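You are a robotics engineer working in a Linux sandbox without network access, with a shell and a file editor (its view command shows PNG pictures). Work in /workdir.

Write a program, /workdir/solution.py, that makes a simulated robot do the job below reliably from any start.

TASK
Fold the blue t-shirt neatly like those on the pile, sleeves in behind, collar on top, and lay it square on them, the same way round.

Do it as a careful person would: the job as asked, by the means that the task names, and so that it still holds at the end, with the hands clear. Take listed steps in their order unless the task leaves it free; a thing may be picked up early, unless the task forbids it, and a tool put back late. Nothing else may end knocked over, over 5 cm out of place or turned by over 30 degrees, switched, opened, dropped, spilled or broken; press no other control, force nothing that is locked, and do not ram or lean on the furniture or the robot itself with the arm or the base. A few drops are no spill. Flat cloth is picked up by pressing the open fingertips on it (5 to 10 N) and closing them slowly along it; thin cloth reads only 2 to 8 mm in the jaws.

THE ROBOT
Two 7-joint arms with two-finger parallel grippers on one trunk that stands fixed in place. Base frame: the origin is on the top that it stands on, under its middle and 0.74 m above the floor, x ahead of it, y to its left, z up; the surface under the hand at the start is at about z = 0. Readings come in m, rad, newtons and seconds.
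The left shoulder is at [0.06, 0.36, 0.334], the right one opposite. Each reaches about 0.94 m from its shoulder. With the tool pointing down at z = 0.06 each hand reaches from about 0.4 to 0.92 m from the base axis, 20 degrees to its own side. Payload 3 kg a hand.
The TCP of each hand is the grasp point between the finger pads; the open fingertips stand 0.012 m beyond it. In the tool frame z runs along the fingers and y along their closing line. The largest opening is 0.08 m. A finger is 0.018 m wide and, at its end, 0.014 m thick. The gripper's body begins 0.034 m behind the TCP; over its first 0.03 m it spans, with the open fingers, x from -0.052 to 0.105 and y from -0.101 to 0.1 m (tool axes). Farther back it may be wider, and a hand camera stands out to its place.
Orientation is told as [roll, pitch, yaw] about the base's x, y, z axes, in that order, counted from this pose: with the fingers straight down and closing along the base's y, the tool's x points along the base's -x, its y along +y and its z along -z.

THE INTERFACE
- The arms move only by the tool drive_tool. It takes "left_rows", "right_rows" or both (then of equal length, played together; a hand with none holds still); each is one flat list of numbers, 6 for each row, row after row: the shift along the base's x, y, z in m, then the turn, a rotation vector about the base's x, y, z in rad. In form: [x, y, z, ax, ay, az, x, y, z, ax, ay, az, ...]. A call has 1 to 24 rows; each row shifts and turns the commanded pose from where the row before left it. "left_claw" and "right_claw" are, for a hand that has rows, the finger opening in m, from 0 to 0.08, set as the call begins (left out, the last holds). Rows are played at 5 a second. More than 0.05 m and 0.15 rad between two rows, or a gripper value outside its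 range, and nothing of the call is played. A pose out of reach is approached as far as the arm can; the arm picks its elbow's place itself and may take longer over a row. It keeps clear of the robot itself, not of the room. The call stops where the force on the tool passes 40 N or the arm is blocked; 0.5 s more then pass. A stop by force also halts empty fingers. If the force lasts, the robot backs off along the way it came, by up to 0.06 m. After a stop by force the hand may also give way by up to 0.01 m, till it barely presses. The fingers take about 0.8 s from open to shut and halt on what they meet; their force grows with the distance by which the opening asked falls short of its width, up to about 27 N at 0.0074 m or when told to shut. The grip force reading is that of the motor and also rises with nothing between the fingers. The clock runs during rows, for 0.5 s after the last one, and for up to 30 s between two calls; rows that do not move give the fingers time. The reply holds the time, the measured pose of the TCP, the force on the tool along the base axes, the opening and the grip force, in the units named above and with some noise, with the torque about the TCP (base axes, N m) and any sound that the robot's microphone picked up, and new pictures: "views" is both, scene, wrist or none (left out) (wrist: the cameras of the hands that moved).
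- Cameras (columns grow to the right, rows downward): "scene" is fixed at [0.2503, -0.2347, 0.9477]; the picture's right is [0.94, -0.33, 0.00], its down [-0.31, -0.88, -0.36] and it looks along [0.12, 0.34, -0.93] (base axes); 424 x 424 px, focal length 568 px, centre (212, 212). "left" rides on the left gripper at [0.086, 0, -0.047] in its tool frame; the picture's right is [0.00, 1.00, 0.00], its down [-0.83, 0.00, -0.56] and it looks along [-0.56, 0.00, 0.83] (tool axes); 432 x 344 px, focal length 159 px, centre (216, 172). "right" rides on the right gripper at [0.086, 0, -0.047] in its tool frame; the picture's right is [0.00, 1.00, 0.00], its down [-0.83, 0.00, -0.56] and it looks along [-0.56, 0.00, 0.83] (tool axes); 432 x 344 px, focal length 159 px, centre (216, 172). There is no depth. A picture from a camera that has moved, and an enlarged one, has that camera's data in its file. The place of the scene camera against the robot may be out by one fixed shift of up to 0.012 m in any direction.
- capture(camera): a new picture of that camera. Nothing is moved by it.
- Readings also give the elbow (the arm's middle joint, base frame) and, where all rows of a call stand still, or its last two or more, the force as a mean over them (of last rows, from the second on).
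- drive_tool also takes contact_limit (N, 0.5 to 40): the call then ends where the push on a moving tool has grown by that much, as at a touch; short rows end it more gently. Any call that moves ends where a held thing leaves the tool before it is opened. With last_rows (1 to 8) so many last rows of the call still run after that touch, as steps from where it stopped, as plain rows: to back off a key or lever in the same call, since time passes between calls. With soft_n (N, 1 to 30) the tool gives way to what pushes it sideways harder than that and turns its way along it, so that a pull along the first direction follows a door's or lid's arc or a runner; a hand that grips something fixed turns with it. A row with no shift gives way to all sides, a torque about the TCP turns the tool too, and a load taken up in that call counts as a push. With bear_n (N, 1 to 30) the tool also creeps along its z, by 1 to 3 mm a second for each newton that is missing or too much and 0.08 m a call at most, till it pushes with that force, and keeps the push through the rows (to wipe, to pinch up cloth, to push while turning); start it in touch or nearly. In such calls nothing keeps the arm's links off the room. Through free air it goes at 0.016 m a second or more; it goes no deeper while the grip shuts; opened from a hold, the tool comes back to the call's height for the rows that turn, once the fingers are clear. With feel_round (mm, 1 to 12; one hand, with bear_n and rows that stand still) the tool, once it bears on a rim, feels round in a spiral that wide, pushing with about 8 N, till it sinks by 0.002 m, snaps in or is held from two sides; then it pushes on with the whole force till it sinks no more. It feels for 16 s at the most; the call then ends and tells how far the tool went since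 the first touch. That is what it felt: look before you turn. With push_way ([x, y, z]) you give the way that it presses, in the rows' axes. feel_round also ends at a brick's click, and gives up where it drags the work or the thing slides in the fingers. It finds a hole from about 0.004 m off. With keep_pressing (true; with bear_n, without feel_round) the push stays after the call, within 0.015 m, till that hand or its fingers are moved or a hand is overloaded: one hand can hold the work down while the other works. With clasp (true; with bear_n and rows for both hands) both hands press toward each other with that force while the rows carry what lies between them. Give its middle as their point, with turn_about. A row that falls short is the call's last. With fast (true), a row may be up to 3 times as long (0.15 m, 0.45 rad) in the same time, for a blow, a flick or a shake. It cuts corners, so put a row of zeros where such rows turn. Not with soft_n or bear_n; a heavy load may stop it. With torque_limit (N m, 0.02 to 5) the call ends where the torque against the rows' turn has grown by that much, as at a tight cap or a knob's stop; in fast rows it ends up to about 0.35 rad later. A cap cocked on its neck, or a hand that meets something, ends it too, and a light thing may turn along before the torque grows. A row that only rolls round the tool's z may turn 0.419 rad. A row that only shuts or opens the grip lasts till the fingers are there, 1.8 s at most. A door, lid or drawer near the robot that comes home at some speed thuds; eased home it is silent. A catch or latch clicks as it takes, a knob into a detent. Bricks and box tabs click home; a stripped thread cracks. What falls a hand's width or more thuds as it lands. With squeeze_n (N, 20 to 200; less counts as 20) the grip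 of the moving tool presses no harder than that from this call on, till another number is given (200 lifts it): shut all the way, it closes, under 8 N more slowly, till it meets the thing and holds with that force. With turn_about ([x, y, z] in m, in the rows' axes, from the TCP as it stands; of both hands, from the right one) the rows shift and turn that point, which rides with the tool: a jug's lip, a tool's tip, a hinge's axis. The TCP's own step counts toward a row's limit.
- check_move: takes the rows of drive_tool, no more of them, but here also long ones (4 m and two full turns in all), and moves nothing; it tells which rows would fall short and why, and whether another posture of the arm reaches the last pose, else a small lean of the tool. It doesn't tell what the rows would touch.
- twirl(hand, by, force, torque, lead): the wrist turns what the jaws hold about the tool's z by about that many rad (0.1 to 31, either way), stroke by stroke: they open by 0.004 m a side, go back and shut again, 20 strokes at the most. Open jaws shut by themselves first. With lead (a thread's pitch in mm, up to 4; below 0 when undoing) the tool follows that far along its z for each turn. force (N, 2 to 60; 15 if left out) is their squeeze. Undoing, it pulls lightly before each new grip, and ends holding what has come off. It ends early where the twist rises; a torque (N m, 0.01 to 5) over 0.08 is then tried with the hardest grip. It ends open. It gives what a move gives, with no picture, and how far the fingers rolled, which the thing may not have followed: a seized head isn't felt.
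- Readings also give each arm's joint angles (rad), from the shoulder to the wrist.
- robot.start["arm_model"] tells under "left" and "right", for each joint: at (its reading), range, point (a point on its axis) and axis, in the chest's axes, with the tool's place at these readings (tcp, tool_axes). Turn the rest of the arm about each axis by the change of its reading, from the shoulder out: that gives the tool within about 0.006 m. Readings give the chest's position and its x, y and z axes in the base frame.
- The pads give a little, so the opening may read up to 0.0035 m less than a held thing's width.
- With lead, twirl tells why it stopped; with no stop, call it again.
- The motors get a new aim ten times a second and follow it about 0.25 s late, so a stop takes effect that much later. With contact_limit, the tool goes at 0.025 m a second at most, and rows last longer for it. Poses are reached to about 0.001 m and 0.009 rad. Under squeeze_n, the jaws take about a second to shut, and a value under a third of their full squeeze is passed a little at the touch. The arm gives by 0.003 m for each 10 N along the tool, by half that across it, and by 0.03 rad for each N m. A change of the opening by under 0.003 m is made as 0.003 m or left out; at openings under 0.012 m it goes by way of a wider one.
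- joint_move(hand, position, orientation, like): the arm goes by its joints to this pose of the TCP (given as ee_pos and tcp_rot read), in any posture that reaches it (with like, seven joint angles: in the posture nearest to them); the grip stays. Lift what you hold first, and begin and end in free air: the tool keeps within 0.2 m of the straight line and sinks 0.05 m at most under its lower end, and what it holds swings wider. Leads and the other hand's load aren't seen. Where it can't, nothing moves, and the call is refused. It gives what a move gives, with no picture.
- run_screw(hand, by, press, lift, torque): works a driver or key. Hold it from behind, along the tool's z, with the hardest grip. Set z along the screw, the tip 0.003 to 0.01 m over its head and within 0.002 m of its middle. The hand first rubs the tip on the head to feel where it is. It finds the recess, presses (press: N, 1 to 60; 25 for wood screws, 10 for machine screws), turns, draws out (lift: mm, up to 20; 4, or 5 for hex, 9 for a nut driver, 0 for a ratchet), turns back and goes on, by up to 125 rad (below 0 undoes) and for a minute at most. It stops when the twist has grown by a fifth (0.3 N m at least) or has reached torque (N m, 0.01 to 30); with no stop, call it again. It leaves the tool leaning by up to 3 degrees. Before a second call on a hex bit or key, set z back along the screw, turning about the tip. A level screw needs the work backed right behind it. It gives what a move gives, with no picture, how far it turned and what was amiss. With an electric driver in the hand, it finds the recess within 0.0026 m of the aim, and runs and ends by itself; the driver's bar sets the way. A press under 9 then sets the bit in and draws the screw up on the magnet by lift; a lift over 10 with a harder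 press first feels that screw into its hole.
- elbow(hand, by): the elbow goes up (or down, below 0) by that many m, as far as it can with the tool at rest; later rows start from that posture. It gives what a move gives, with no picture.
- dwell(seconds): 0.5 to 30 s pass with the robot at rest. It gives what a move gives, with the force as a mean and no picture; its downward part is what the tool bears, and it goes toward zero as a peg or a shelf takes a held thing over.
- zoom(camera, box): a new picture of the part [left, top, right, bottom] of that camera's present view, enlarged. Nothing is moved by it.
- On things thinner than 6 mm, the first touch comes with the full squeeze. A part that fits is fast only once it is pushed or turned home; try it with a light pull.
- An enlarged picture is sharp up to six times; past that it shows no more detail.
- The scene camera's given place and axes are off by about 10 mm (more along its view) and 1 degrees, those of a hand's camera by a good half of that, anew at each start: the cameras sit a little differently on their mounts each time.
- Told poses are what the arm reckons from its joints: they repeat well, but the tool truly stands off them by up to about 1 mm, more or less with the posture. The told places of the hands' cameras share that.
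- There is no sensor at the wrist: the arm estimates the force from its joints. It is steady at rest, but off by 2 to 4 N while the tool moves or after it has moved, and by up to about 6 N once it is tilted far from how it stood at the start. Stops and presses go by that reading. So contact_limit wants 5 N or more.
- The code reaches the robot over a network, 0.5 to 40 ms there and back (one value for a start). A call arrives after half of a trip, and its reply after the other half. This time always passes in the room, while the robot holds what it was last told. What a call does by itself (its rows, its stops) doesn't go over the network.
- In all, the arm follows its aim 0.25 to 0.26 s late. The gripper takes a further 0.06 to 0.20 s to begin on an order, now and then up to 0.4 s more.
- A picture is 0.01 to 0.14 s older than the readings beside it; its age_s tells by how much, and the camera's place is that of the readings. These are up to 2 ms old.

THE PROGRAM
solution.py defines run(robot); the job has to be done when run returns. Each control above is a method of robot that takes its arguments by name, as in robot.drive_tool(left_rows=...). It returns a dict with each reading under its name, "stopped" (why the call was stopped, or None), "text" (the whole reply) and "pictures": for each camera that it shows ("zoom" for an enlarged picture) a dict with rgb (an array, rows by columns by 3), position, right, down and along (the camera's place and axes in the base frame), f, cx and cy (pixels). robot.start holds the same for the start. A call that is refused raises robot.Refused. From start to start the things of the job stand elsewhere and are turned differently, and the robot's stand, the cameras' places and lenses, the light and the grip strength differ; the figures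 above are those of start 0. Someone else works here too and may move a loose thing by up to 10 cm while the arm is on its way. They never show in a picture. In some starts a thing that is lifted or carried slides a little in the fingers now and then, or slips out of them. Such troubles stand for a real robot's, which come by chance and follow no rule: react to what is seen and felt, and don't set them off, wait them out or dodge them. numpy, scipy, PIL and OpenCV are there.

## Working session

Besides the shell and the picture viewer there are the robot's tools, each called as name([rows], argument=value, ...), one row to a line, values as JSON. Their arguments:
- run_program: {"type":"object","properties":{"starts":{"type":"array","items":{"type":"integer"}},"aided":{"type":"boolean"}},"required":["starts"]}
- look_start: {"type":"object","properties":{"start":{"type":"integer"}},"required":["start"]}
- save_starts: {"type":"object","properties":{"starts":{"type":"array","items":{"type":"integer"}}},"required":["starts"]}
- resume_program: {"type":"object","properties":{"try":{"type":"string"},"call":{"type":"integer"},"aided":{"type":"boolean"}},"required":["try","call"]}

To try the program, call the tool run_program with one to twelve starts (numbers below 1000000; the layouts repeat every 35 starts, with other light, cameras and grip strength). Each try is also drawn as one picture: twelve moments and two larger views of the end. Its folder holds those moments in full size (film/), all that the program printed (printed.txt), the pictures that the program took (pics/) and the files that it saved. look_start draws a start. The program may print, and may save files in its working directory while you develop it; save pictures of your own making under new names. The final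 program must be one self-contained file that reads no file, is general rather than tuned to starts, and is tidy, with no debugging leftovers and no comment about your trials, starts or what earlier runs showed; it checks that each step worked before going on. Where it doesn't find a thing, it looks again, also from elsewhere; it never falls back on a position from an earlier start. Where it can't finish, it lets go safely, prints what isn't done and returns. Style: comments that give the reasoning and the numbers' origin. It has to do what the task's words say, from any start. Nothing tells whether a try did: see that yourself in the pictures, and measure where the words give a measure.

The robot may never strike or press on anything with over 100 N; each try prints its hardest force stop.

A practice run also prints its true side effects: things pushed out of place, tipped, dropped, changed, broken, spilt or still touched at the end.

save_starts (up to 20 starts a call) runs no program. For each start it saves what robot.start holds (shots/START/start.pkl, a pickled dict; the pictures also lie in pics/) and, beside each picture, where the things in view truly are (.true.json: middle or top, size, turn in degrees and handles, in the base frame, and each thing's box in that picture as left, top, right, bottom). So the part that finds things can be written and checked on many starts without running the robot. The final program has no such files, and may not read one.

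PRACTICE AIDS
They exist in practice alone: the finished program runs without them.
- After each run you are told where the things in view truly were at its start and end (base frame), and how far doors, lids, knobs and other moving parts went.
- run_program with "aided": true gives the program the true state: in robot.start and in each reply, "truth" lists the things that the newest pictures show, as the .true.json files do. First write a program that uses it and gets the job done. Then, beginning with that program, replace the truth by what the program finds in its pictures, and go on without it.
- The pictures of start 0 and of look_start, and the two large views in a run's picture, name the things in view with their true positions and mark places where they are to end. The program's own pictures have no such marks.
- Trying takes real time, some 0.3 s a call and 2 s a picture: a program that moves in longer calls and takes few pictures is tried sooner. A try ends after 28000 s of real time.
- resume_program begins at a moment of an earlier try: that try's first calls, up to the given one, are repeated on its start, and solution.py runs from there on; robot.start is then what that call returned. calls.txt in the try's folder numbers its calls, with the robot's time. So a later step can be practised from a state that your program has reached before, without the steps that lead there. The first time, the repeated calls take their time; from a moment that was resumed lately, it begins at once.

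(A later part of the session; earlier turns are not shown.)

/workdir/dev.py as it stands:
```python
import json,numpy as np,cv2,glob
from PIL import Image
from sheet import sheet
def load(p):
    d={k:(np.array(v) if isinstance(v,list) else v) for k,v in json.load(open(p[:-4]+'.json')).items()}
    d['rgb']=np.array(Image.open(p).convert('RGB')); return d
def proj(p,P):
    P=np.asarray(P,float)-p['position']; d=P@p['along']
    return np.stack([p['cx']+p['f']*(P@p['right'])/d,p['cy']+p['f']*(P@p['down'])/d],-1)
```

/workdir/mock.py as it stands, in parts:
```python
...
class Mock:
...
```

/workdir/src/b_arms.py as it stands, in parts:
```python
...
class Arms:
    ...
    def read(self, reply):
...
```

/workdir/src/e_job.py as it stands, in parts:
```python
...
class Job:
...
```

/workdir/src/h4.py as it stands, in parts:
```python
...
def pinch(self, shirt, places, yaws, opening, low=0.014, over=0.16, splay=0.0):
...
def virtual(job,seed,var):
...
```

```bash
cd /workdir && sed -n 420,800p final_029.py
```

```text
def find_pile(view, table):
    """The folded shirts: a frame in their middle that points from the collar to the fold, or None.

    They are the blue rectangle of a folded shirt's size with the print on it; the print lies toward the fold."""
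    best = None
    for blob in blobs(opened(view.cloth & (table.beyond(GRID) < 0.04), 0.012), 0.025):
        frame, size = rectangle(blob)
        arc = blob & view.arcs
        misfit = np.abs(size - PILE_SIZE).max()
        if misfit < 0.04 and area(blob) > 0.8 * size.prod() and area(arc) > 0.001:
            if frame.local(GRID[arc].mean(0))[0] < 0:
                frame = Frame(frame.origin, wrap(frame.angle + np.pi))
            # The collar's two thin points are lost in the mask, so the middle is counted from the fold.
            frame = Frame(frame((size[0] - PILE_SIZE[0]) / 2), frame.angle)
            if best is None or misfit < best[0]:
                best = (misfit, frame)


class Eye:
    """The left hand's camera, looking straight down. Its told place and axes are some 5 mm and half
    a degree out, which would miss a corner; a few views of one landmark measure that error."""

    def __init__(self, arms):
        self.arms = arms
        self.error = np.zeros(6)      # a turn and a shift in the camera's own axes

    @staticmethod
    def over(xy, height, yaw=0.0, pitch=0.6):
        """The waypoint that puts the camera there. It looks 0.6 rad off the fingers: at that pitch, straight down."""
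        tilt = wrist_toward(pitch * heading(yaw))
        position = at(xy, height) - turned_by(yaw, tilt).apply(TOOL_DOWN @ CAMERA_AT)
        return way(position, yaw, tilt)

    def facing(self, xy, height):
        """A waypoint within easy reach that has the place in the middle of what the fingers leave of the picture."""
        out = xy - SHOULDER["left"]
        radius = np.clip(np.linalg.norm(out), 0.33, 0.53)
        return self.over(SHOULDER["left"] + radius * unit(out), height, bearing(out),
                         0.33 - np.arctan2(np.linalg.norm(out) - radius, height))

    @staticmethod
    def corrected(picture, error):
        axes = np.stack([picture[key] for key in ("right", "down", "along")], 1)
        true_axes = axes @ Rotation.from_rotvec(error[:3]).as_matrix()
        return dict(picture, position=picture["position"] + axes @ error[3:],
                    right=true_axes[:, 0], down=true_axes[:, 1], along=true_axes[:, 2])

    def picture(self, hand="left", region=None):
        """A picture, enlarged on the points of `region` if these are given."""
        robot = self.arms.robot
        if region is None:
            picture = robot.capture(camera=hand)["pictures"][hand]
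        else:
            lens = robot.start["pictures"][hand]
            tool = self.arms.rotation[hand].as_matrix() @ TOOL_DOWN
            axes = tool @ CAMERA_AXES
            u, v = project(dict(lens, position=self.arms.position[hand] + tool @ CAMERA_AT,
                                right=axes[:, 0], down=axes[:, 1], along=axes[:, 2]), region)
            rows, columns = lens["rgb"].shape[:2]
            box = np.clip([u.min(), v.min(), u.max(), v.max()],
                          [0, 0, 40, 40], [columns - 40, rows - 40, columns, rows])
            picture = robot.zoom(camera=hand, box=[int(b) for b in box])["pictures"]["zoom"]
        picture = {key: np.asarray(value) if isinstance(value, list) else value for key, value in picture.items()}
        return self.corrected(picture, self.error) if hand == "left" else picture

    def calibrate(self, sightings):
        """Sightings are pairs of a picture and the place where it shows the same point of the pile's top."""
        pixels = [project(picture, at(xy, PILE_TOP)) for picture, xy in sightings]

        def misfit(x):
            seen = [np.subtract(project(self.corrected(picture, x[:6]), at(x[6:], PILE_TOP)), pixel) / picture["f"]
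                    for (picture, _), pixel in zip(sightings, pixels)]
            # A sighting is good to 0.001 rad; the mount to 0.01 rad and 0.005 m.
            return np.r_[np.ravel(seen) / 0.001, x[:3] / 0.01, x[3:6] / 0.005]

        guess = np.r_[np.zeros(6), np.median([xy for _, xy in sightings], 0)]
        fit = least_squares(misfit, guess, loss="soft_l1", x_scale=0.01)
        self.error = fit.x[:6]


def chest_of(arcs):
    """A frame on the print that points to the hem, or None: the arcs are widest across the shirt and open downward."""
    found = blobs(arcs, 0.0035)     # the whole print covers 0.005 m2
    if not found:
        return None
    points = GRID[found[0]]
    middle = points.mean(0)
    frame = Frame(middle, bearing(np.linalg.svd(points - middle, full_matrices=False)[2][1]))
    a, b = frame.local(points).T
    return frame if np.mean(a * b ** 2) > 0 else Frame(middle, wrap(frame.angle + np.pi))


class Shirt:
    """The shirt as one view shows it, and the places on it that the steps need."""

    def __init__(self, view, mask):
        self.mask, self.arcs = mask, mask & view.arcs
        self.cells, self.border = GRID[mask], outline(mask)
        self.middle = self.cells.mean(0)
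        self.chest = chest_of(self.arcs)

    def inside(self, tip, radius):
        """The middle of the cloth near a point of its border."""
        return self.cells[distance(self.cells, tip) < radius].mean(0)

    def far_tips(self):
        """The two corners at a heap's ends. Of pairs about equally far apart, that farther from the mast wins."""
        points = self.border
        outermost = points[(points @ heading(np.radians(np.arange(360)))).argmax(0)]
        turn = (distance(points[:, None], outermost[None]) < 0.006).sum(1)     # the degrees that the hull turns there
        near = distance(points[:, None], points[None]) < 0.012
        corners = points[(turn >= min(20, np.median(turn[turn > 0]) * 4)) & (turn == (near * turn).max(1))]
        if len(corners) < 2:
            corners = outermost
        room = distance(corners, MAST)
        merit = distance(corners[:, None], corners[None]) + 0.25 * (room[:, None] + room[None])
        ends = corners[list(np.unravel_index(merit.argmax(), merit.shape))]
        return dict(zip(HANDS, ends[np.argsort(-ends[:, 1])]))

    def corner(self, frame, end, side):
        """The corner at one end (+1, -1) of a frame and on one side of it."""
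        a, b = (frame.local(self.border) * [end, side]).T
        return self.border[np.argmax(np.where(a > a.max() - 0.09, a + b, -np.inf))]

    def near_hem(self):
        """The hem's corners where it faces the robot, or None: a straight edge nearly as long as the shirt is wide."""
        for angle in np.radians([0, 25, -25]):
            corners = {hand: self.corner(Frame(self.middle, angle), -1, SIDE[hand]) for hand in HANDS}
            line = corners["left"] - corners["right"]
            edge = corners["right"] + np.linspace(0.1, 0.9, 17)[:, None] * line
            gaps = distance(edge[:, None], self.border[None]).min(1)
            if abs(np.linalg.norm(line) - 2 * HALF_WIDTH + 0.007) < 0.03 and gaps.max() < 0.025:
                return corners
        return None

    def is_laid_out(self):
        """Whether it lies face up at its full length, with the hem away from the robot."""
        if self.chest is None or not -1.0 < self.chest.angle < 1.9:
            return False
        a = self.chest.local(self.cells)[:, 0]
        return -0.15 < a.min() < -0.08 and a.max() > 0.24      # the print is 0.12 m below the collar

    def collar(self):
        """A frame at the top of the collar that points to the hem.

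        It is counted from the collar's right point; where the two points do not show, from the print."""
        a, b = self.chest.local(self.border).T
        left, right = (self.border[np.argmin(np.where(np.abs(s * b - 0.055) < 0.045, a, np.inf))] for s in (1, -1))
        frame = Frame(right + HALF_COLLAR * unit(left - right), bearing(left - right) - QUARTER)
        if abs(distance(left, right) - 2 * HALF_COLLAR) < 0.025 and abs(wrap(frame.angle - self.chest.angle)) < 0.4:
            return frame
        return Frame(self.chest(a.min()), self.chest.angle)

    def shoulder_point(self):
        """Where to pinch the shoulder on the right fold's line, and how far that is below the top of the collar."""
        collar = self.collar()
        a, b = collar.local(self.cells).T
        side = max(-FOLD, b[(a > 0.03) & (a < 0.07)].min() + 0.008)     # the edge, if it is folded there already
        down = a[np.abs(b - side) < 0.004].min() + 0.025                # both fingers well on the sloping shoulder
        return collar(down, side), down

    def hem_point(self, lying, flap):
        """A frame on the hem, `flap` from its right corner, pointing off the shirt.

        A corner that is tucked in, or hangs over the table's edge, lies where hem and side would meet."""
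        seen = Frame(self.corner(lying, 1, -1), lying.angle)
        a, b = seen.local(self.cells).T
        steps = np.arange(0.045, 0.115, 0.01)
        hem = [a[np.abs(b - k) < 0.002].max(initial=-1.0) for k in steps]
        side = [b[np.abs(a + k) < 0.002].min(initial=1.0) for k in steps]
        if np.abs(hem + side).max() > 0.1:
            raise Trouble("the hem does not show")
        hem, side = np.polyfit(steps, hem, 1), np.polyfit(-steps, side, 1)
        hidden = np.clip(np.polyval(side, hem[1]) / (1 - side[0] * hem[0]), -0.045, 0.0)
        edge = Frame(seen(np.polyval(hem, hidden), hidden), seen.angle - np.arctan(hem[0]))
        return Frame(edge(0.0, flap), edge.angle)

    def strip(self):
        """With the sides folded in: a frame at the top of the collar along the middle line, and the two edges
        as seen from it, every 2 cm. A sleeve's tip that peeps out does not shift the line."""
        frame = self.chest
        for _ in range(2):
            a, b = frame.local(self.cells).T
            along = np.arange(a.min() + 0.04, a.max() - 0.05, 0.02)
            edges = np.array([np.percentile(b[np.abs(a - k) < 0.005], [0, 100]) for k in along])
            smooth = ndimage.grey_opening(edges * [-1, 1], size=(5, 1), mode="nearest") * [-1, 1]
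            slope, offset = np.polyfit(along, smooth.mean(1), 1)
            frame = Frame(frame(a.min(), offset + slope * a.min()), frame.angle + slope)
        return frame, edges - (offset + slope * along)[:, None]

    def is_strip(self):
        """Whether the sides are folded in, to the pile's width or a little less, with the print about in the middle."""
        frame, edges = self.strip()
        outward = edges * [-1, 1]
        return (0.055 < outward.min() and 0.072 < np.median(outward) and outward.max() < PILE_SIZE[1] / 2 + 0.008
                and abs(frame.local(self.chest.origin)[1]) < 0.03)


# ---------------------------------------------------------------- where to work

FINGER_ROOM = 0.068                   # from the pile: 0.02 m of board, 0.04 m of open finger, and the error of sight


def excess(v):
    """The cost of overstepping a limit by v metres, with a mild wish for 5 cm to spare."""
    return np.maximum(v, 0) ** 2 + 0.02 * np.maximum(v + 0.05, 0) ** 2


class Room:
    """The free part of the table, and the search for a place on it for each step.

    The table has barely room for the shirt beside the pile, so each place is the best compromise: the cost adds up
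    how far cloth and hands would overstep their limits at the points that the step passes."""

    ORIGINS = np.stack(np.meshgrid(np.arange(0.13, 0.5, 0.01), np.arange(-0.3, 0.15, 0.01)), -1).reshape(-1, 2)

    def __init__(self, table, pile):
        self.table, self.pile = table, pile

    def off_pile(self, xy):
        """How far a place is from the pile (below 0: on it)."""
        out = np.abs(self.pile.local(xy)) - PILE_SIZE / 2
        return np.linalg.norm(np.maximum(out, 0), axis=-1) + np.minimum(out.max(-1), 0)

    def clear(self, xy):
        """The place, moved as far as it takes to keep the fingers on the table and off the pile's board."""
        xy = xy - max(xy @ self.table.out - self.table.far + 0.02, 0.0) * self.table.out
        nearest = self.pile(*np.clip(self.pile.local(xy), -PILE_SIZE / 2, PILE_SIZE / 2))
        return xy + max(FINGER_ROOM - distance(xy, nearest), 0.0) * unit(xy - nearest)

    def is_free(self, xy):
        """Whether open fingers have bare table under them there."""
        return self.off_pile(xy) > FINGER_ROOM and self.table.beyond(xy) < -0.03

    def cloth(self, xy):
        """The cost of cloth lying there. The board under the pile shows 2 cm all round."""
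        cost = excess(self.table.beyond(xy) + 0.005) + excess(0.025 - self.off_pile(xy))
        return cost + sum(excess(0.11 - distance(xy, foot)) for foot in (MAST, *SHOULDER.values()))

    def patch(self, frame, start, end, half):
        """The mean cost of a rectangle of cloth."""
        points = [frame(a, b) for a in np.linspace(start, end, 4) for b in np.linspace(-half, half, 4)]
        return np.mean([self.cloth(xy) for xy in points], 0)

    def hand(self, hand, xy, nearest=0.17, farthest=0.745):
        """The cost of a hand passing there; it can lean to come that near to its shoulder."""
        radius = distance(xy, SHOULDER[hand])
        across = np.minimum(0.2 - xy[..., 0], -SIDE[hand] * xy[..., 1])     # the forearm must clear the mast
        return 3 * (excess(nearest - radius) + excess(radius - farthest) + excess(0.18 - distance(xy, MAST))
                    + excess(0.3 - distance(xy, SHOULDER[OTHER[hand]])) + excess(across))

    def pinch(self, hand, xy):
        """The cost of a pinch there: the tool is upright, so it reaches less far, and the fingers need bare table."""
        footing = excess(self.table.beyond(xy) + 0.04) + excess(FINGER_ROOM + 0.007 - self.off_pile(xy))
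        return self.hand(hand, xy, 0.225, 0.72) + 3 * footing

    def best(self, cost, angles, liked):
        """The least cost and its frame (angles in degrees). `cost` gets a frame that stands for all origins at once."""
        found = []
        for angle in np.radians(angles):
            costs = cost(Frame(self.ORIGINS, angle)) + 3e-4 * (angle - np.radians(liked)) ** 2
            found.append((costs.min(), Frame(self.ORIGINS[costs.argmin()], angle)))
        return min(found, key=lambda pair: pair[0])

    def for_spreading(self):
        """The middle of the hem, pointing the way that the hands go on laying."""
        def cost(f):
            total = 4 * self.patch(f, 0.0, 0.12, 0.17) + 2 * self.patch(f, 0.12, 0.27, 0.2)
            for hand, s in SIDE.items():
                total += self.pinch(hand, f(0.0, s * 0.16))
                total += self.hand(hand, f(-0.06, s * 0.217)) + self.hand(hand, f(0.25, s * 0.217))
            return total
        return self.best(cost, range(-30, 31, 5), 0)[1]

    def at_hem(self, frame):
        """The cost of pinching the hem where a frame stands that points off the shirt; its corner is to show too."""
        return self.pinch("left", frame(0.0)) + 2 * excess(self.table.beyond(frame(0.02, -0.075)))

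    def for_laying_flat(self):
        """The top of the collar, pointing to the hem.

        Where the table is short, the hem may end on the pile or over the edge, to be drawn back later."""
        def cost(f, drawn):
            total = self.pinch("right", f(0.05, -FOLD)) + 6 * self.patch(f, 0.0, 0.22, HALF_WIDTH)
            total += 3 * excess(0.155 - distance(f(0.0), MAST)) + 0.3 * self.patch(f, 0.22, LENGTH, HALF_WIDTH)
            total += self.hand("right", f(0.05 - drawn, -FOLD), 0.23) + 0.1 * drawn ** 2
            total += self.at_hem(Frame(f(LENGTH - 0.02 - drawn, -FOLD), f.angle))
            for hand, s in SIDE.items():
                total += self.hand(hand, f(0.0, s * 0.15)) + self.hand(hand, f(LENGTH - 0.03, s * 0.15))
                total += 0.5 * self.cloth(f(0.15, s * 0.22))
            return total
        found = [self.best(lambda f: cost(f, drawn), range(-15, 46, 5), 0) for drawn in (0.0, 0.04, 0.08, 0.12)]
        return min(found, key=lambda pair: pair[0])[1]

    def for_drawing_in(self, shoulder, hem):
        """Where to pull the shoulder so that the hem, which trails behind it, comes onto free table."""
        steps = np.arange(-0.2, 0.011, 0.01)
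        span = distance(shoulder, hem)

        def cost(place):
            line = Frame(place, bearing(hem - place))
            trailing = Frame(line(min(span, distance(place, hem))), line.angle)
            return self.hand("right", place, 0.23) + 2 * self.at_hem(trailing) + 0.1 * distance(place, shoulder) ** 2
        return min((shoulder + [x, y] for x in steps for y in steps), key=cost)

    def for_strip(self):
        """The middle of the shirt with its sides folded in, pointing from the collar to the hem."""
        def cost(f):
            total = self.pinch("left", f(0.0, 0.07)) + self.pinch("right", f(0.0, -0.07))
            # With the hands close, the left wrist must keep from under the right forearm.
            forearm, wrist = (f(0.0, b) - SHOULDER["right"] for b in (-0.115, 0.115))
            aside = (forearm[:, 0] * wrist[:, 1] - forearm[:, 1] * wrist[:, 0]) / distance(forearm, 0.0)
            total += 3 * excess(0.13 - aside)
            total += 40 * self.patch(f, -0.225, 0.225, 0.1)
            for hand, s in SIDE.items():
                total += self.hand(hand, f(s * 0.2, 0.11), 0.21) + self.hand(hand, f(s * 0.2, -FOLD), 0.21)
                total += excess(0.06 - self.off_pile(f(s * 0.2, -FOLD)))
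            return total
        return self.best(cost, range(0, 96, 5), 20)[1]


# ---------------------------------------------------------------- the job

PARK = {"left": way([0.45, 0.3, 0.4], -1.0, (0.0, 0.0)), "right": way([0.4, -0.55, 0.38], 0.3, (0.0, 0.0))}
LOOKOUTS = np.array([(0.5, 0.05), (0.45, 0.3), (0.45, -0.15)])     # from 0.6 m up, these see all that is in reach
# Further views of the pile (place, height, yaw). Yaws far apart tell the camera's error from the pile's place,
# and heights far apart tell its turn from its shift.
SIGHTINGS = (((0.38, 0.2), 0.5, -2.8), ((0.45, 0.3), 0.5, -1.4), ((0.55, 0.3), 0.32, 0.0), ((0.55, 0.4), 0.52, 0.0))
# The hands' way down over the pile (along it, height): the collar touches its near end, then the cloth is laid on.
DESCENT = ((-0.12, PILE_TOP + 0.25), (-0.12, PILE_TOP + 0.215), (-0.045, PILE_TOP + 0.155))
SPLAY = 0.33                          # hands 0.1 m apart lean this far from each other, or their bodies would touch
ROUNDS = 10                           # looks at the shirt, each with one step after it; four do when all goes well


class Job:
    def __init__(self, robot):
        self.robot = robot
        self.arms = Arms(robot)
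        self.eye = Eye(self.arms)
        self.room = None
        self.misses = 0               # pinches in a row that caught nothing
        self.doubted = np.inf         # where the shirt lay when it last seemed to have moved
        self.done = Counter()         # how often each step was carried through

    # ------------------------------------------------------------ looking

    def look_from(self, pose, region=None):
        """A picture from the left hand. The right one first goes out of its way, unless it holds the shirt."""
        arms = self.arms
        if not arms.holds("right") and distance(arms.position["right"], PARK["right"][:3]) > 0.02:
            arms.travel("right", PARK["right"])
        arms.travel("left", pose)
        return self.eye.picture(region=region)

    def survey(self):
        """Finds the table and the pile, and measures the camera's error on the pile's print. Returns the overview."""
        for lookout in LOOKOUTS:
            overview = self.look_from(self.eye.over(lookout, 0.6))
            pile = find_pile(View(overview, PILE_TOP), Table(View(overview)))
            if pile:
                break
        else:
            raise Trouble("the pile was not found")
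        sightings = []
        for xy, height, yaw in ((lookout, 0.6, 0.0), *SIGHTINGS):
            # The fingers would cover a print that lies ahead of the camera, so the hand pitches with it.
            ahead = np.arctan2((pile.origin - xy) @ heading(yaw), height - PILE_TOP)
            pose = self.eye.over(xy, height, yaw, 0.6 - np.clip(ahead + 0.12, 0.0, 0.4))
            picture = self.look_from(pose, square(pile.origin, 0.17, PILE_TOP))
            found = blobs(View(picture, PILE_TOP).arcs & (np.abs(pile.local(GRID)) < 0.09).all(-1), 0.0045)
            if found and area(found[0]) < 0.006:      # the whole print, 0.0052 m2, and nothing else
                sightings.append((picture, GRID[found[0]].mean(0)))
        if len(sightings) >= 3:
            self.eye.calibrate(sightings)
        overview, picture = (self.eye.corrected(p, self.eye.error) for p in (overview, picture))
        table = Table(View(overview))
        self.room = Room(table, find_pile(View(picture, PILE_TOP), table) or pile)
        return overview
```

```bash
cd /workdir && sed -n 800,1184p final_029.py
```

```text
    def shirt_in(self, picture):
        """The largest piece of cloth beside the pile, or None."""
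        room, camera = self.room, picture["position"]
        above = camera[:2] + (GRID - camera[:2]) * (1 - PILE_TOP / camera[2])     # the pile hides the table behind it
        free = (np.minimum(room.off_pile(GRID), room.off_pile(above)) > 0.012) & (room.table.beyond(GRID) < 0.04)
        view = View(picture)
        found = blobs(opened(view.cloth & free, 0.003), 0.01)
        return Shirt(view, found[0]) if found else None

    def look_at(self, xy, half=0.31, height=0.52):
        picture = self.look_from(self.eye.facing(xy, height), square(xy, half))
        return self.shirt_in(picture)

    def find_shirt(self, xy):
        """The shirt, in the middle of a picture. It is looked for where it is expected, then all over the table."""
        lookouts = list(LOOKOUTS)
        for _ in range(3):
            shirt = None if xy is None else self.look_at(xy)
            if shirt and distance(shirt.middle, xy) < 0.08:
                break
            while lookouts and not shirt:
                shirt = self.shirt_in(self.look_from(self.eye.over(lookouts.pop(0), 0.6)))
            if not shirt:
                break
            xy = shirt.middle
        return shirt

    def look_at_pile(self, z):
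        middle = self.room.pile.origin
        picture = self.look_from(self.eye.facing(middle, 0.52), square(middle, 0.27, z))
        return View(picture, z)

    def has_moved(self, shirt, hand, place):
        """Whether a hand that hovers over a place sees bare table well inside the shirt's outline."""
        picture = self.eye.picture(hand)
        plain = ~grown(~shirt.mask | shirt.arcs, 0.02)
        return area(View(picture).bare & plain & (distance(GRID, place) < 0.06)) > 0.002

    # ------------------------------------------------------------ handling

    def check_hold(self, hands=HANDS):
        for hand in hands:
            if not self.arms.holds(hand):
                raise Trouble(f"the {hand} hand holds no cloth")

    def pinch(self, shirt, places, yaws, opening, low=0.014, over=0.16, splay=0.0):
        """Presses the open fingertips on the cloth and shuts them along it.

        They touch the table with the TCP at 0.013 m, so `low` gives some 5 N on two layers. The hands come down
        straight from the height `over`, and in ever shorter rows, as the arm stops late."""
        arms = self.arms
        out, aside = {h: np.zeros(2) for h in places}, 0.0
        if len(places) == 2:          # hands that end close together come in from their own sides
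            line = places["left"] - places["right"]
            out, aside = {h: SIDE[h] * unit(line) for h in HANDS}, max(0.17 - np.linalg.norm(line) / 2, 0.0)
        tilts = {h: level_jaws(h, places[h], yaws[h], wrist_toward(splay * out[h])) for h in places}
        approach = {h: [way(at(places[h] + aside * out[h], 0.3), yaws[h], tilts[h]),
                        way(at(places[h], over)), way(at(places[h], 0.07))] for h in places}
        arms.go(approach, step=0.09, claw=opening, slack=0.07)
        if distance(shirt.middle, self.doubted) > 0.015 and any([self.has_moved(shirt, h, places[h]) for h in places]):
            self.doubted = shirt.middle
            raise Trouble("the shirt has moved")
        # A leaning finger touches with its corner, 0.009 m off its middle. After a miss it presses harder.
        lows = {h: low + 0.009 * np.linalg.norm(tilts[h]) - 0.0008 * min(self.misses, 2) for h in places}
        with suppress(Stopped):
            arms.go({h: [way(at(places[h], lows[h] + up)) for up in (0.022, 0.01, 0.005, 0.002, 0.0)] for h in places})
        for _ in range(3):            # a stop by force halts the fingers, and eases the push
            with suppress(Stopped):
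                arms.set_jaws(0.0, places)
                break
        self.misses = 0 if all(map(arms.holds, places)) else self.misses + 1
        self.check_hold(places)

    def lift(self, height, spread=0.0, shift=0.0):
        """Raises both hands, each by `spread` away from the other and both by `shift` along the table."""
        held, apart = self.arms.position, unit(self.arms.span())
        raised = {h: [way(at(held[h][:2] + SIDE[h] * spread * apart + shift, height))] for h in HANDS}
        self.arms.go(raised, slack=0.03)
        self.check_hold()

    def stretch(self, span, pull):
        """Draws the hands apart to that span, or till the cloth pulls with `pull` newtons more."""
        arms = self.arms
        more = at((span / 2 - arms.half_span()) * unit(arms.span()), 0.0)
        with suppress(Stopped):
            arms.go({h: [way(arms.position[h] + SIDE[h] * more)] for h in HANDS}, step=0.02, contact_limit=pull)
        self.check_hold()

    def beside(self, hand, frame, half, along, height, forward=0.0, splay=0.0):
        """One hand's waypoint on a path side by side, with its wrist leaning forward and outward by these angles.

        Next to the pile the hand is tipped away from it, and then raised till it clears table and pile by 0.012 m."""
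        s = SIDE[hand]
        place = frame(along, s * half)
        away = unit(place - self.room.pile.origin) * (self.room.off_pile(place) > 0.03)
        for tip in (0.0, 0.1, 0.2, 0.3):
            waypoint = way(at(place, height), wrist_yaw(hand, place, frame.angle - s * QUARTER),
                           wrist_toward(forward * frame.along + s * splay * frame.across + tip * away))
            points = underside(hand, waypoint)
            over_pile = self.room.off_pile(points) < 0.012
            if not (over_pile & (points[:, 2] < PILE_TOP + 0.012)).any():
                break
        waypoint[2] += max(np.max(0.012 + PILE_TOP * over_pile - points[:, 2]), 0.0)
        return waypoint

    def abreast(self, frame, half, profile, step=0.045):
        """The hands go side by side, `half` off the frame's line, through points (along, height[, forward, splay]).

        On the way to the first point they circle their common middle, so that they keep their distance."""
        arms = self.arms
        paths = {h: [self.beside(h, frame, half, *point) for point in profile] for h in HANDS}
        angle = frame.angle + wrap(bearing(arms.span()) - QUARTER - frame.angle)
        begin = np.r_[(arms.position["left"] + arms.position["right"]) / 2, angle, arms.half_span()]
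        end = np.r_[frame(profile[0][0]), profile[0][1], frame.angle, half]
        for h in HANDS:
            arc = []
            for part in np.linspace(0, 1, 2 + int(abs(frame.angle - angle) / 0.35))[1:-1]:
                x, y, z, turned, reach = begin + part * (end - begin)
                arc.append(self.beside(h, Frame((x, y), turned), reach, 0.0, z, *profile[0][2:]))
                arc[-1][3] = arms.yaw[h] + part * (paths[h][0][3] - arms.yaw[h])
            paths[h] = arc + paths[h]
        arms.go(paths, step, slack=0.04)
        self.check_hold()

    def let_go(self, onward, opening=0.03):
        """Opens the jaws. The cloth's end stands upright in them, so they leave onward and stroke it down."""
        arms = self.arms
        arms.set_jaws(opening)
        with suppress(Trouble):
            arms.go({h: [way(arms.position[h] + at(onward, 0.008))] for h in HANDS}, within=0.05)
        apart = max(0.13 - arms.half_span(), 0.0) * unit(arms.span())
        arms.go({h: [way(arms.position[h] + 0.05 * UP), way(at(arms.position[h][:2] + SIDE[h] * apart, 0.25))]
                 for h in HANDS}, step=0.06, within=0.05)

    def put_down(self):
        """Sets down on the free table whatever the hands still hold, opens them and raises them."""
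        arms = self.arms
        held = [h for h in HANDS if arms.holds(h)]
        if held and max(arms.position[h][2] for h in held) > 0.06:
            middle = np.mean([arms.position[h][:2] for h in held], 0)
            frame = self.room.for_spreading()
            with suppress(Trouble):
                for hand in set(HANDS) - set(held):
                    arms.go({hand: [way(at(arms.position[hand], 0.3))]}, claw=0.08, within=0.1)
                    arms.travel(hand, PARK[hand])
                arms.go({h: [way(at(arms.position[h][:2] - middle + frame(a), z)) for a, z in ((0, 0.4), (0.14, 0.07))]
                         for h in held}, within=0.1)
        with suppress(Trouble):
            arms.set_jaws(0.04)
            arms.go({h: [way(at(arms.position[h][:2], max(arms.position[h][2], 0.25)))] for h in HANDS}, within=0.1)

    # ------------------------------------------------------------ the steps
    #
    # Each tells where it left the shirt. Cloth is laid the same way in all of them: once its lower edge touches,
    # the hands go on by as much as they come down, so that it is neither dragged nor heaped up.

    def spread(self, shirt):
        """Takes the heap by its two ends, lets it fall open between the hands and lays it down, lower edge first."""
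        arms = self.arms
        frame = self.room.for_spreading()
        tips = {h: self.room.clear(shirt.inside(tip, 0.023)) for h, tip in shirt.far_tips().items()}
        yaws = yaws_for(tips)
        yaws["left"] += 0.85          # this end is a broad corner: the jaws close along its diagonal
        self.pinch(shirt, tips, yaws, 0.048, low=0.0148, over=0.2)
        self.lift(0.22, 0.012, 0.3 * (frame(0.05) - (tips["left"] + tips["right"]) / 2))
        self.abreast(frame, max(arms.half_span(), 0.15), [(-0.02, 0.43)], step=0.05)
        self.stretch(0.44, 10.0)      # the sleeves' span, less what is in the jaws
        # The hem hangs 0.33 m below the sleeves. The shoulders tip over toward the robot and stay folded.
        self.abreast(frame, arms.half_span(), [(-0.075, 0.37), (-0.04, 0.29), (0.15, 0.115), (0.245, 0.03)], step=0.05)
        self.let_go(0.015 * frame.along, 0.035)
        return frame(0.14)

    def lay_flat(self, shirt):
        """Takes the hem by its corners and draws the shirt out away from the robot, which turns it over."""
        arms = self.arms
        corners = shirt.near_hem()
        hem = Frame(corners["right"], bearing(corners["left"] - corners["right"]) - QUARTER)
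        # Cloth above the line between the hands flops over, so the jaws close along the corners' diagonals,
        # as near to the edge as they still catch both layers.
        places = {h: corners[h] + 0.007 * hem.along - 0.012 * SIDE[h] * hem.across for h in HANDS}
        yaws = {h: wrist_yaw(h, places[h], hem.angle - SIDE[h] * QUARTER / 2) for h in HANDS}
        frame = self.room.for_laying_flat()
        self.pinch(shirt, places, yaws, 0.033)
        half = HALF_WIDTH - 0.005
        self.lift(0.05, half - arms.half_span(), 0.02 * hem.along)
        self.lift(0.2, 0.0, 0.08 * hem.along)
        # A corner that was tucked in makes the hem shorter, and a hem that is pulled hard rolls up:
        # the hands give way, by 1.2 mm each for a newton, till some 2.5 N are left.
        half -= 0.0012 * np.clip(arms.pull() - 2.5, 0.0, 8.0)
        # From 0.5 m the shirt hangs free. At the end the fingers point back, along the cloth, and lay the hem flat.
        self.abreast(frame, half, [(0.05, 0.5), (-0.035, 0.48), (-0.02, 0.43),
                                   (LENGTH - 0.105, 0.09, 0.275), (LENGTH - 0.04, 0.03, 0.55)])
        self.let_go(0.035 * frame.along)
        return frame(0.2)

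    def draw_in(self, hem):
        """The right hand pulls the shoulder till this point of the hem is on free table. Returns the line to it."""
        arms = self.arms
        shoulder = arms.position["right"][:2]
        drawn = self.room.for_drawing_in(shoulder, hem)
        line = Frame(drawn, bearing(hem - drawn))
        raised = way(at(shoulder + 0.3 * (drawn - shoulder), max(arms.position["right"][2], 0.035)), tilt=(0.0, 0.0))
        arms.go({"right": [raised, way(at(drawn, 0.045), wrist_yaw("right", drawn, line.angle))]},
                step=0.03, within=0.06)
        return line

    def take_hem(self, line, flap, inset, least):
        """The left hand looks at the hem and pinches it, `flap` from its right corner and `inset` from its edge."""
        arms = self.arms
        for draws_left in (2, 1, 0):
            self.check_hold(["right"])
            shirt = self.look_at(line(0.33), 0.19, 0.42)
            if not shirt:
                raise Trouble("the hem does not show")
            place = shirt.hem_point(line, flap)(-inset)
            if self.room.is_free(place) or not draws_left:
                break
            line = self.draw_in(place)
        places = {"left": self.room.clear(place), "right": arms.position["right"][:2]}
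        self.pinch(shirt, {"left": places["left"]}, yaws_for(places), 0.05, low=0.0135)
        if arms.opening["left"] < least:
            raise Trouble("only one layer of the hem is caught")
        arms.go({"left": [way(at(places["left"], 0.05))]})
        self.check_hold()

    def take_fold_line(self, shirt):
        """The right hand pinches the shoulder and draws the shirt in, then the left one pinches the hem.

        Tells how long the cloth is between them."""
        arms = self.arms
        shoulder, down = shirt.shoulder_point()
        places = {"right": shoulder, "left": shoulder + (LENGTH - down - 0.03) * shirt.chest.along}
        # At a second go the right side may be folded in already; then its edge is the fold line.
        folded = self.done[self.fold_sides] and shirt.chest.local(shirt.corner(shirt.chest, 1, -1))[1] > -0.11
        flap = 0.008 if folded else HALF_WIDTH - FOLD + 0.005
        arms.travel("left", PARK["left"])
        self.pinch(shirt, {"right": shoulder}, yaws_for(places), 0.04)
        line = self.draw_in(places["left"])
        # Front and back may end 2 cm apart, and both must be in the jaws: then these read over 2.6 mm.
        for inset, least in ((0.035, 0.0026), (0.05, 0.0026), (0.06, 0.0)):
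            with suppress(Trouble):
                self.take_hem(Frame(arms.position["right"][:2], line.angle), flap, inset, least)
                return LENGTH - down - inset
            arms.set_jaws(0.05, ["left"])
            arms.go({"left": [way(at(arms.position["left"][:2], 0.3))]}, within=0.1)
        raise Trouble("the hem could not be pinched")

    def fold_sides(self, shirt):
        """Hangs the shirt from the line of its right fold, so that the right side drops behind. Laid down
        left edge first, out and back again, it comes to lie on both its sides."""
        arms = self.arms
        frame = self.room.for_strip()
        span = self.take_fold_line(shirt)
        apart = unit(arms.span())
        self.lift(0.15, 0.003, 0.03 * (apart + left_of(apart)))
        # The sweep ends on the right fold. The left sleeve's tip hangs 0.32 m below the hands; it touches near there
        # and is drawn out till the left fold's line is on the table, a strip's width from the end.
        sweep = Frame(frame(0.2 - span / 2, -FOLD), frame.angle - QUARTER)
        width = 0.175
        self.abreast(sweep, arms.half_span(), [(0.16 - width, 0.38)])
        self.stretch(span + 0.01, 6.0)
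        out = [(0.15 - width, 0.33), (-0.023 - width, width - 0.002)]
        # The way back is low, so that the right side, which hangs down, touches early and trails under the shirt.
        back = [(0.025 - width, 0.115, 0.15), (-0.11, 0.065, 0.4), (-0.07, 0.045, 0.4), (0.0, 0.033, 0.3)]
        self.abreast(sweep, arms.half_span(), out + back, step=0.035)
        self.let_go(0.015 * sweep.along, 0.025)
        return frame.origin

    def carry_to_pile(self, half):
        """Carries the doubled strip, 0.22 m long, to the collar's end of the pile. Tells how far outward the hands
        have room to roll on the way down, or None where the arms are in each other's way."""
        pile = self.room.pile
        with suppress(Trouble):
            self.abreast(pile, half, [(-0.12, PILE_TOP + 0.26, 0.0, SPLAY)], step=0.04)
            for roll in (0.7, 0.52, SPLAY):
                pairs = [{h: self.beside(h, pile, half, a, z, 0.0, roll) for h in HANDS} for a, z in DESCENT]
                for pair in pairs:
                    lean_together(pair)
                if "would meet" not in self.arms.foresee({h: [pair[h] for pair in pairs] for h in HANDS}):
                    return roll
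        self.check_hold()
        return None

    def landing(self, half):
        """The last points of the way onto the pile.

        The fold reaches 0.026 m past the TCP, to the pile's end. Where the right arm is too short for that,
        the hands stay upright and let go from higher up."""
        pile = self.room.pile
        for height, tilt in [(0.03, 0.4)] + [(h, 0.0) for h in np.arange(0.03, 0.1, 0.01)]:
            along, z = PILE_SIZE[0] / 2 - 0.026 - 0.6 * (height - 0.03), PILE_TOP + height
            last = self.beside("right", pile, half, along, z, tilt, SPLAY)
            if "stretched" not in self.arms.foresee({"right": [last]}):
                break
        # The cloth leaves the hand at the fingertips, 0.013 m past the TCP, and at full stretch these point ahead.
        along -= 0.013 * orientation("right", last).apply(-UP)[:2] @ pile.along
        return [(along - 0.035, z + 0.03, tilt / 2, SPLAY), (along, z, tilt, SPLAY)]

    def stack(self, shirt):
        """Hangs the strip from its middle, so that the lower half drops behind, and lays it onto the pile."""
        pile = self.room.pile
        strip, _ = shirt.strip()
        # Each hand pinches in the middle of a folded-in side, and wide enough to catch that too.
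        # The collar's half is a little the longer one, so that it covers the hem.
        half = 0.048
        places = {h: strip(PILE_SIZE[0] - 0.003, s * (half - 0.001)) for h, s in SIDE.items()}
        self.pinch(shirt, places, yaws_for(places), 0.06, splay=SPLAY)
        self.lift(0.08)
        # The left hand is to pass close by its own shoulder. An elbow that leans inward then stays there,
        # in the right arm's way, and it can be raised again only while the arm reaches well out.
        self.arms.raise_elbow("left", 0.05)
        self.lift(PILE_TOP + 0.27, 0.001)
        roll = self.carry_to_pile(half)
        if roll is None:
            self.abreast(Frame((0.55, -0.1), 0.35), half, [(0.0, PILE_TOP + 0.24, 0.0, SPLAY)], step=0.04)
            self.arms.raise_elbow("left", 0.3)
            roll = self.carry_to_pile(half) or SPLAY
        # Rolling outward turns the folded-in sides toward the middle and keeps the sleeves from swinging out.
        # It also brings the fingertips closer together, which the hands make up for.
        half += 0.002
        profile = [(along, z, 0.0, roll) for along, z in DESCENT] + self.landing(half)
        self.abreast(pile, half, profile[:1], step=0.03)
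        self.abreast(pile, half, profile[1:], step=0.03)
        with suppress(Trouble):
            self.let_go(0.02 * pile.along)
        return None

    # ------------------------------------------------------------ deciding

    def next_step(self, shirt):
        if shirt.is_laid_out():
            return self.stack if shirt.is_strip() or self.done[self.fold_sides] >= 2 else self.fold_sides
        return self.lay_flat if shirt.near_hem() else self.spread

    def flaws(self):
        """What is amiss with the shirt on the pile. The print of a folded one lies 0.01 m past its middle."""
        pile = self.room.pile
        view = self.look_at_pile(PILE_TOP + 0.012)
        found = blobs(opened(view.cloth & (self.room.off_pile(GRID) < 0.1), 0.003), 0.02)
        top = Shirt(view, found[0]) if found else None
        if not top or not top.chest:
            return ["its front does not show on the pile"]
        out = (np.abs(pile.local(top.border)) - PILE_SIZE / 2).max()
        along, across = pile.local(top.chest.origin)
        checks = ((out > 0.018, f"it sticks out over the pile by {out:.3f} m"),     # 0.015 m and the blurred rim
                  (max(abs(along - 0.01), abs(across)) > 0.025, "it lies off the pile's middle"),
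                  (abs(wrap(top.chest.angle - pile.angle)) > 0.2, "it lies askew"))
        return [flaw for amiss, flaw in checks if amiss]

    def do(self):
        """Looks at the shirt and takes it one step further, till it lies on the pile. Tells what is amiss then."""
        shirt = self.shirt_in(self.survey())
        place = shirt.middle if shirt else None
        for _ in range(ROUNDS):
            shirt = self.find_shirt(place)
            if not shirt:
                return ["the shirt was not found"]
            step = self.next_step(shirt)
            try:
                place = step(shirt)
                self.done[step] += 1
            except (Trouble, self.robot.Refused) as trouble:
                print(f"{step.__name__}: {trouble}; looking again")
                self.put_down()
                place = shirt.middle
            if place is None:
                return self.flaws()
            # The pile is loose too: it may have been moved meanwhile.
            self.room.pile = find_pile(self.look_at_pile(PILE_TOP), self.room.table) or self.room.pile
        return ["the shirt is not folded"]


def run(robot):
    job = Job(robot)
    try:
        amiss = job.do()
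    except (Trouble, robot.Refused) as trouble:
        amiss = [str(trouble)]
        with suppress(robot.Refused):
            job.put_down()
    with suppress(Trouble, robot.Refused):
        for hand in ("right", "left"):
            job.arms.travel(hand, PARK[hand])
    print("Not done: " + "; ".join(amiss) if amiss else "The shirt lies folded on the pile.")
```

```bash
cd /workdir && cat src/h4.py && cat build.sh final.sh && cat t40.py
```

```text
SNAPS=set()
LAY=json.load(open('/workdir/layouts.json')); TAB=json.load(open('/workdir/tables.json'))
def keep(*a): pass
def mark(*a): pass
def snap(*a): pass
class Fake:
    def __init__(s,**k): s.__dict__.update(k)
def synth(seed):
    rng=np.random.default_rng(seed); n=seed%35 if seed<1000 else (3,23,31,28,18,13,8,17)[seed%8]; L=LAY[str(n)]; far,ang,right=TAB.get(str(n),(0.61,0,0.52))
    T=Table.__new__(Table); T.out,T.far,T.right=heading(ang),far,right
    while True:
        heap=L['heap']+rng.uniform(-.035,.035,2); pile=L['pile'][:2]+rng.uniform(-.03,.03,2)
        if distance(heap,pile)>.262 and .135<far-pile@T.out<.26 and .18<far-heap@T.out<.33 and heap[0]>.21 and distance(pile,SHOULDER['right'])<.945 and distance(pile,SHOULDER['left'])>.255: break
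    return T,Frame(pile,ang+rng.uniform(-.56,.56)),Frame(heap,ang+np.radians(rng.uniform(140,192))),rng
def pinch(self, shirt, places, yaws, opening, low=0.014, over=0.16, splay=0.0):
    arms=self.arms; line=places['left']-places['right']
    out,aside={h:SIDE[h]*unit(line) for h in HANDS},max(0.17-np.linalg.norm(line)/2,0.0)
    clear={h:wrist_toward(VAR['splay']*out[h]*(h=='right')) for h in HANDS}
    tilts={h:level_jaws(h,places[h],yaws[h],clear[h]*VAR['keep']) for h in places}
    first={h:way(at(places[h]+aside*out[h],0.3),yaws[h],tilts[h]+clear[h]*(1-VAR['keep'])) for h in places}
    log('PHASE approach')
    if VAR['travel']:
        for h in places: arms.travel(h,first[h])
    arms.go({h:[first[h],way(at(places[h],over)),way(at(places[h],0.07))] for h in places},step=0.09,claw=opening,slack=0.07)
    lows={h:low+0.009*np.linalg.norm(tilts[h]) for h in places}
    log('PHASE down')
    with suppress(Stopped): arms.go({h:[way(at(places[h],lows[h]+up),tilt=tilts[h]) for up in (0.022,0.01,0.005,0.002,0.0)] for h in places})
    arms.set_jaws(0.0,places)
def lift(self,height,spread=0.0,shift=0.0):
    held,apart=self.arms.position,unit(self.arms.span()); log('PHASE lift')
    self.arms.go({h:[way(at(held[h][:2]+SIDE[h]*spread*apart+shift*VAR['shift']/.3,height))] for h in HANDS},slack=0.03,margin=VAR['margin'])
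    log('PHASE carry')
Job.pinch=pinch; Job.lift=lift
VARS=[dict(splay=0,keep=0,travel=0,shift=.3,margin=0),dict(splay=.25,keep=1,travel=0,shift=.3,margin=0),dict(splay=.25,keep=1,travel=0,shift=.7,margin=-.1),
      dict(splay=.25,keep=1,travel=1,shift=.7,margin=0),dict(splay=.25,keep=1,travel=1,shift=.7,margin=-.1),dict(splay=.25,keep=0,travel=0,shift=.7,margin=-.1)]
VAR={}
def virtual(job,seed,var):
    VAR.update(VARS[var])
    T,pile,H,rng=synth(seed); job.room=room=Room(T,pile); job.done.clear(); job.misses=0
    tips=np.array([H(.072,-.07),H(-.088,.055)]); tips=tips[np.argsort(-tips[:,1])]
    def look(xy,half=.31,height=.52): job.look_from(job.eye.facing(xy,height)); return S
    job.look_at=look; job.has_moved=lambda *a:False; job.eye.picture=lambda *a,**k:None
    jig=lambda F:Frame(F.origin+rng.normal(size=2)*.01,F.angle+rng.normal()*.05)
    F1=jig(room.for_spreading()); F2=jig(room.for_laying_flat()); F3=jig(room.for_strip()); ST=Frame(F3(-.22),F3.angle)
    S=Fake(middle=MAST,far_tips=lambda:dict(zip(HANDS,tips)),inside=lambda t,r:t,near_hem=lambda:{h:F1(-.005,s*.155) for h,s in SIDE.items()},
        shoulder_point=lambda:(F2(.045,-FOLD),.045),chest=Frame(F2(.12),F2.angle),hem_point=lambda l,f:Frame(l(LENGTH-.045),l.angle),strip=lambda:(ST,np.zeros((5,2))))
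    log('JOB',seed*10+var,(3,23,31,28,18,13,8,17)[seed%8],'heap',H,'pile',pile,'spread',F1,'flat',F2,'strip',F3)
    for step,place in((job.spread,H.origin),(job.lay_flat,F1(.14)),(job.fold_sides,F2(.2)),(job.stack,F3.origin)):
        log('STAGE',step.__name__)
        try: job.arms.travel('right',PARK['right']); look(place); step(S)
        except (Trouble,job.robot.Refused) as t:
            log('TROUBLE',step.__name__,t); job.put_down()
        break
    log('END')
def run(robot):
    job=Job(robot); arms=job.arms
    shirt=job.shirt_in(job.survey()); shirt=job.find_shirt(shirt.middle)
    tips={h:shirt.inside(t,.023) for h,t in shirt.far_tips().items()}; job.has_moved=lambda *a:False
    arms.travel('left',PARK['left'])
    job.pinch(shirt,{'right':tips['right']},yaws_for(tips),.048,low=.0148,over=.2)
    arms.go({'right':[way(at(arms.position['right'],.4)),way([.5,-.3,.45]),way([.55,-.72,.45])]},step=.045,within=.1); arms.set_jaws(.08,['right']); robot.dwell(seconds=2)
    job.pinch=lambda *a,low=.014,**k:Job.pinch(job,*a,low=max(low,.0148),**k)
    r0=arms.read
    def read(r):
        r0(r); arms.opening={h:max(o,.004) for h,o in arms.opening.items()}
    arms.read=read; _S['look']=None; globals()['_save']=lambda *a:'x'
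    k=STARTS.index(START)
    for j in JOBS[k::len(STARTS)]:
        for v in range(len(VARS)): virtual(job,j,v)
STARTS=[4+35*k for k in range(10,22)]; JOBS=list(range(1000,1072))
#!/bin/bash
# usage: build.sh dev-tail.py
cd /workdir/src; cat a_head.py b_arms.py c_vision.py d_plan.py e_job.py z_dev.py $1 > ../solution.py; cd /tmp; python3 -c "exec(open('/workdir/solution.py').read())"
#!/bin/bash
cd /workdir/src; cat a_head.py b_arms.py c_vision.py d_plan.py e_job.py | grep -v '# dev$' > ../solution.py; cd /tmp; python3 -c "exec(open('/workdir/solution.py').read())"; awk 'length>120{print FILENAME": "FNR": "length}' /workdir/solution.py; python3 -m pyflakes /workdir/solution.py 2>/dev/null
import re,glob,sys,collections as C
R=C.defaultdict(lambda:C.defaultdict(list)); N=C.Counter(); SH=C.defaultdict(C.Counter)
for d in sorted(glob.glob(f'runs/{sys.argv[1]}_start*')):
    for T in open(d+'/log.txt').read().split('JOB ')[1:]:
        k=int(T.split()[0]); v=k%10; N[v]+=1; ph='look'
        for l in T.split('\n'):
            if l.startswith('PHASE'): ph=l[6:]
            if 'TEXT' in l: SH[v][ph]+=1
            if '] stopped' in l: SH[v]['STOP '+ph]+=1
            if l.startswith('TROUBLE'): R[v][ph].append(k//10); break
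for v in sorted(N): print(v,N[v],{p:sorted(x) for p,x in R[v].items()},'| shorts',dict(SH[v]))
```

```bash
cd /workdir && python3 - <<'E'
s=open('src/h4.py').read()
s=s.replace("Job.pinch=pinch; Job.lift=lift\n","")
s=s.replace("    job.pinch=lambda *a,low=.014,**k:Job.pinch(job,*a,low=max(low,.0148),**k)\n","    Job.pinch=pinch; Job.lift=lift\n    job.pinch=lambda *a,low=.014,**k:Job.pinch(job,*a,low=max(low,.0148),**k)\n")
open('src/h4.py','w').write(s)
E
cat src/z_dev.py; sed -n 1,60p mock3.py; diff src/b_arms.py src_029/b_arms.py
```

```text
import os, time, json, pickle
np.set_printoptions(precision=3,suppress=True,linewidth=200)
_LOG=open('log.txt','a'); _T0=time.time()
try: START=int(os.getcwd().split('start')[-1].split('_')[0])
except ValueError: START=-1
def log(*a): print(*a,file=_LOG,flush=True)
def log_move(arms,r):
    log(f"[{time.time()-_T0:5.0f} {r['clock']:5.1f}]",(r['stopped'] or '')[:60],*[f"| {h[0]} {arms.position[h]} y{np.degrees(arms.yaw[h]):.0f} F{arms.force[h].round(1)} o{arms.opening[h]*1000:.1f}" for h in HANDS],*[f"# {np.round(r[h+'_joint angles'],1)} s{(np.array(r[h+'_elbow'])[:2]-SHOULDER[h])@left_of(unit(arms.position[h][:2]-SHOULDER[h])):.2f}" for h in HANDS])
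    if 'short' in r['text']: log('   TEXT',[l.replace('out of reach, approached as far as the arm can','') for l in r['text'].split('\n') if 'short' in l])
_S=dict(name='0',n={},look=None)
def _save(tag,p):
    k=_S['n'][tag]=_S['n'].get(tag,0)+1; tag+='_'*(k-1); pickle.dump(p,open(f'k_{tag}.pkl','wb')); return tag
def keep(tag,p):
    if tag=='look':
        _S['look']=p
    else: _save(tag if tag in('pile','end') else _S['name']+tag,p)
def stage(name):
    _S['name'],t=dict(spread=('1','heap'),lay_flat=('2','s1'),fold_sides=('3','flat'),stack=('4','strip'),unstack=('5','packet'))[name]
    _S['tag']=_save(t,_S['look']); _S['pinched']=0; log('STAGE',name)
def mark(pts):
    _S['pinched']=_S.get('pinched',0)+1
    pickle.dump(dict(_S['look'],marks=np.array(list(pts))),open(f"k_{_S['tag']}.pkl",'wb'))
def snap(j,tag):
    if _S['name']+tag not in SNAPS: return
    for c in HANDS: keep(tag+c[0],j.eye.picture(c))
def last_look(j):
    if not j.room: return
    p=j.room.pile; _save('pose',(p.origin,p.angle))
    r=j.robot.capture(camera='left')
    if 'truth' in r: _save('truth',r['truth'])
    with suppress(Trouble): _save('side',j.look_from(j.eye.over(p.origin+[0.06,-0.24],0.2,1.2,0.0),square(p.origin,0.16,0.05)))
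Frame.__repr__=lambda self:f"({self.origin[0]:.3f}, {self.origin[1]:.3f}) at {np.degrees(self.angle):.0f} deg"
exec(open('mock.py').read().split("if __name__")[0])
def jm(s,hand,position,orientation,like): s.r[hand+"_ee_pos"]=position; s.r[hand+"_tcp_rot"]=orientation; return dict(s.r)
Mock.joint_move=jm; Mock.dwell=lambda s,**k:dict(s.r)
m=Mock(30); j=Job(m); t=time.time()
for n in (13,7,28): virtual(j,n)
print(time.time()-t,m.t)
159c159
<     def go(self, paths, step=0.045, claw=None, within=0.008, slack=0.0, margin=0.0, **order):
---
>     def go(self, paths, step=0.045, claw=None, within=0.008, slack=0.0, **order):
164a165
>         margin = 0.0
```

```bash
cd /workdir && ./build.sh h4.py && sed -n 1,40p mock.py && cat > mock4.py <<'E'
exec(open('mock.py').read().split("if __name__")[0])
def jm(s,hand,position,orientation,like): s.r[hand+"_ee_pos"]=position; s.r[hand+"_tcp_rot"]=orientation; return dict(s.r)
Mock.joint_move=jm; Mock.dwell=lambda s,**k:dict(s.r)
m=Mock(30); j=Job(m); t=time.time()
Job.pinch=pinch; Job.lift=lift
j.pinch=lambda *a,low=.014,**k:Job.pinch(j,*a,low=max(low,.0148),**k)
for n in (1000,1001):
    for v in range(6): virtual(j,n,v)
print(time.time()-t,m.t)
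E
python3 mock4.py | tail -5; tail -12 log.txt | cut -c1-200; rm -f log.txt
```

```text
"""dry run of the motion code: kinematic robot that replays pictures"""
import sys,os,numpy as np,pickle
os.chdir('/tmp'); exec(open('/workdir/solution.py').read()); os.chdir('/workdir')
from dev import load
class Mock:
    class Refused(Exception): pass
    def __init__(s,n):
        s.start=pickle.load(open(f'shots/{n}/start.pkl','rb')); s.r=dict(s.start); s.t=0
    def drive_tool(s,fast=False,**k):
        for h in HANDS:
            if h+'_rows' in k:
                R=Rotation.from_euler('xyz',s.r[h+'_tcp_rot']); p=np.array(s.r[h+'_ee_pos']); rows=np.reshape(k[h+'_rows'],(-1,6)); assert len(rows)<=24
                for r in rows:
                    assert np.linalg.norm(r[:3])<=0.05*(3 if fast else 1) and np.linalg.norm(r[3:])<=0.15*(3 if fast else 1),r
                    p=p+r[:3]; R=Rotation.from_rotvec(r[3:])*R
                s.r[h+'_ee_pos']=p; s.r[h+'_tcp_rot']=R.as_euler('xyz'); s.r[h+'_ft_force']=[0,0,6*(p[2]<0.02)]
                if h+'_claw' in k: s.r[h+'_opening']=max(k[h+'_claw'],0.003)
        s.t+=len(rows)*.2+.5; s.r['clock']=s.t; return dict(s.r)
    def elbow(s,**k): return s.drive_tool(left_rows=[0]*6)
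    def check_move(s,**k): return {'text':'ok'}
    def capture(s,camera): return {'pictures':{camera:s.start['pictures'][camera]}}
    def zoom(s,camera,box): print(box); return {'pictures':{'zoom':s.start['pictures'][camera]}}
if __name__=='__main__':
    open('/tmp/log.txt','w'); m=Mock(30); j=Job(m)
    T=Table(View(load('runs/008_start45/pics/002_left.png'))); j.room=Room(T,Frame((0.443,0.275),-0.05))
    j.look_from((0.5,0.05),0.6,0,square(np.array([.44,.27]),.17,.048)); j.look_from((0.38,0.2),0.5,-2.8,square(np.array([.44,.27]),.17,.048))
    tips={'left':np.array([.349,.07]),'right':np.array([.517,-.083])}
    f=j.spread(tips,yaws_for(tips))
    j.look_from=lambda *a,**k:load('runs/007_start30/pics/008_zoom.png')
    mask=j.see_shirt(f(.14)); f=j.lay_flat(mask,f)
    mask=(abs(f.local(GRID)-[.22,0])<[.22,.161]).all(-1); j.view.arcs=distance(GRID,f(.13))<.03
    f=j.fold_sides(mask,f); mask=(abs(f.local(GRID))<[.22,.095]).all(-1); j.fold_and_stack(mask,f)
15.909173011779785 199.99999999999974tail: cannot open 'log.txt' for reading: No such file or directory
```

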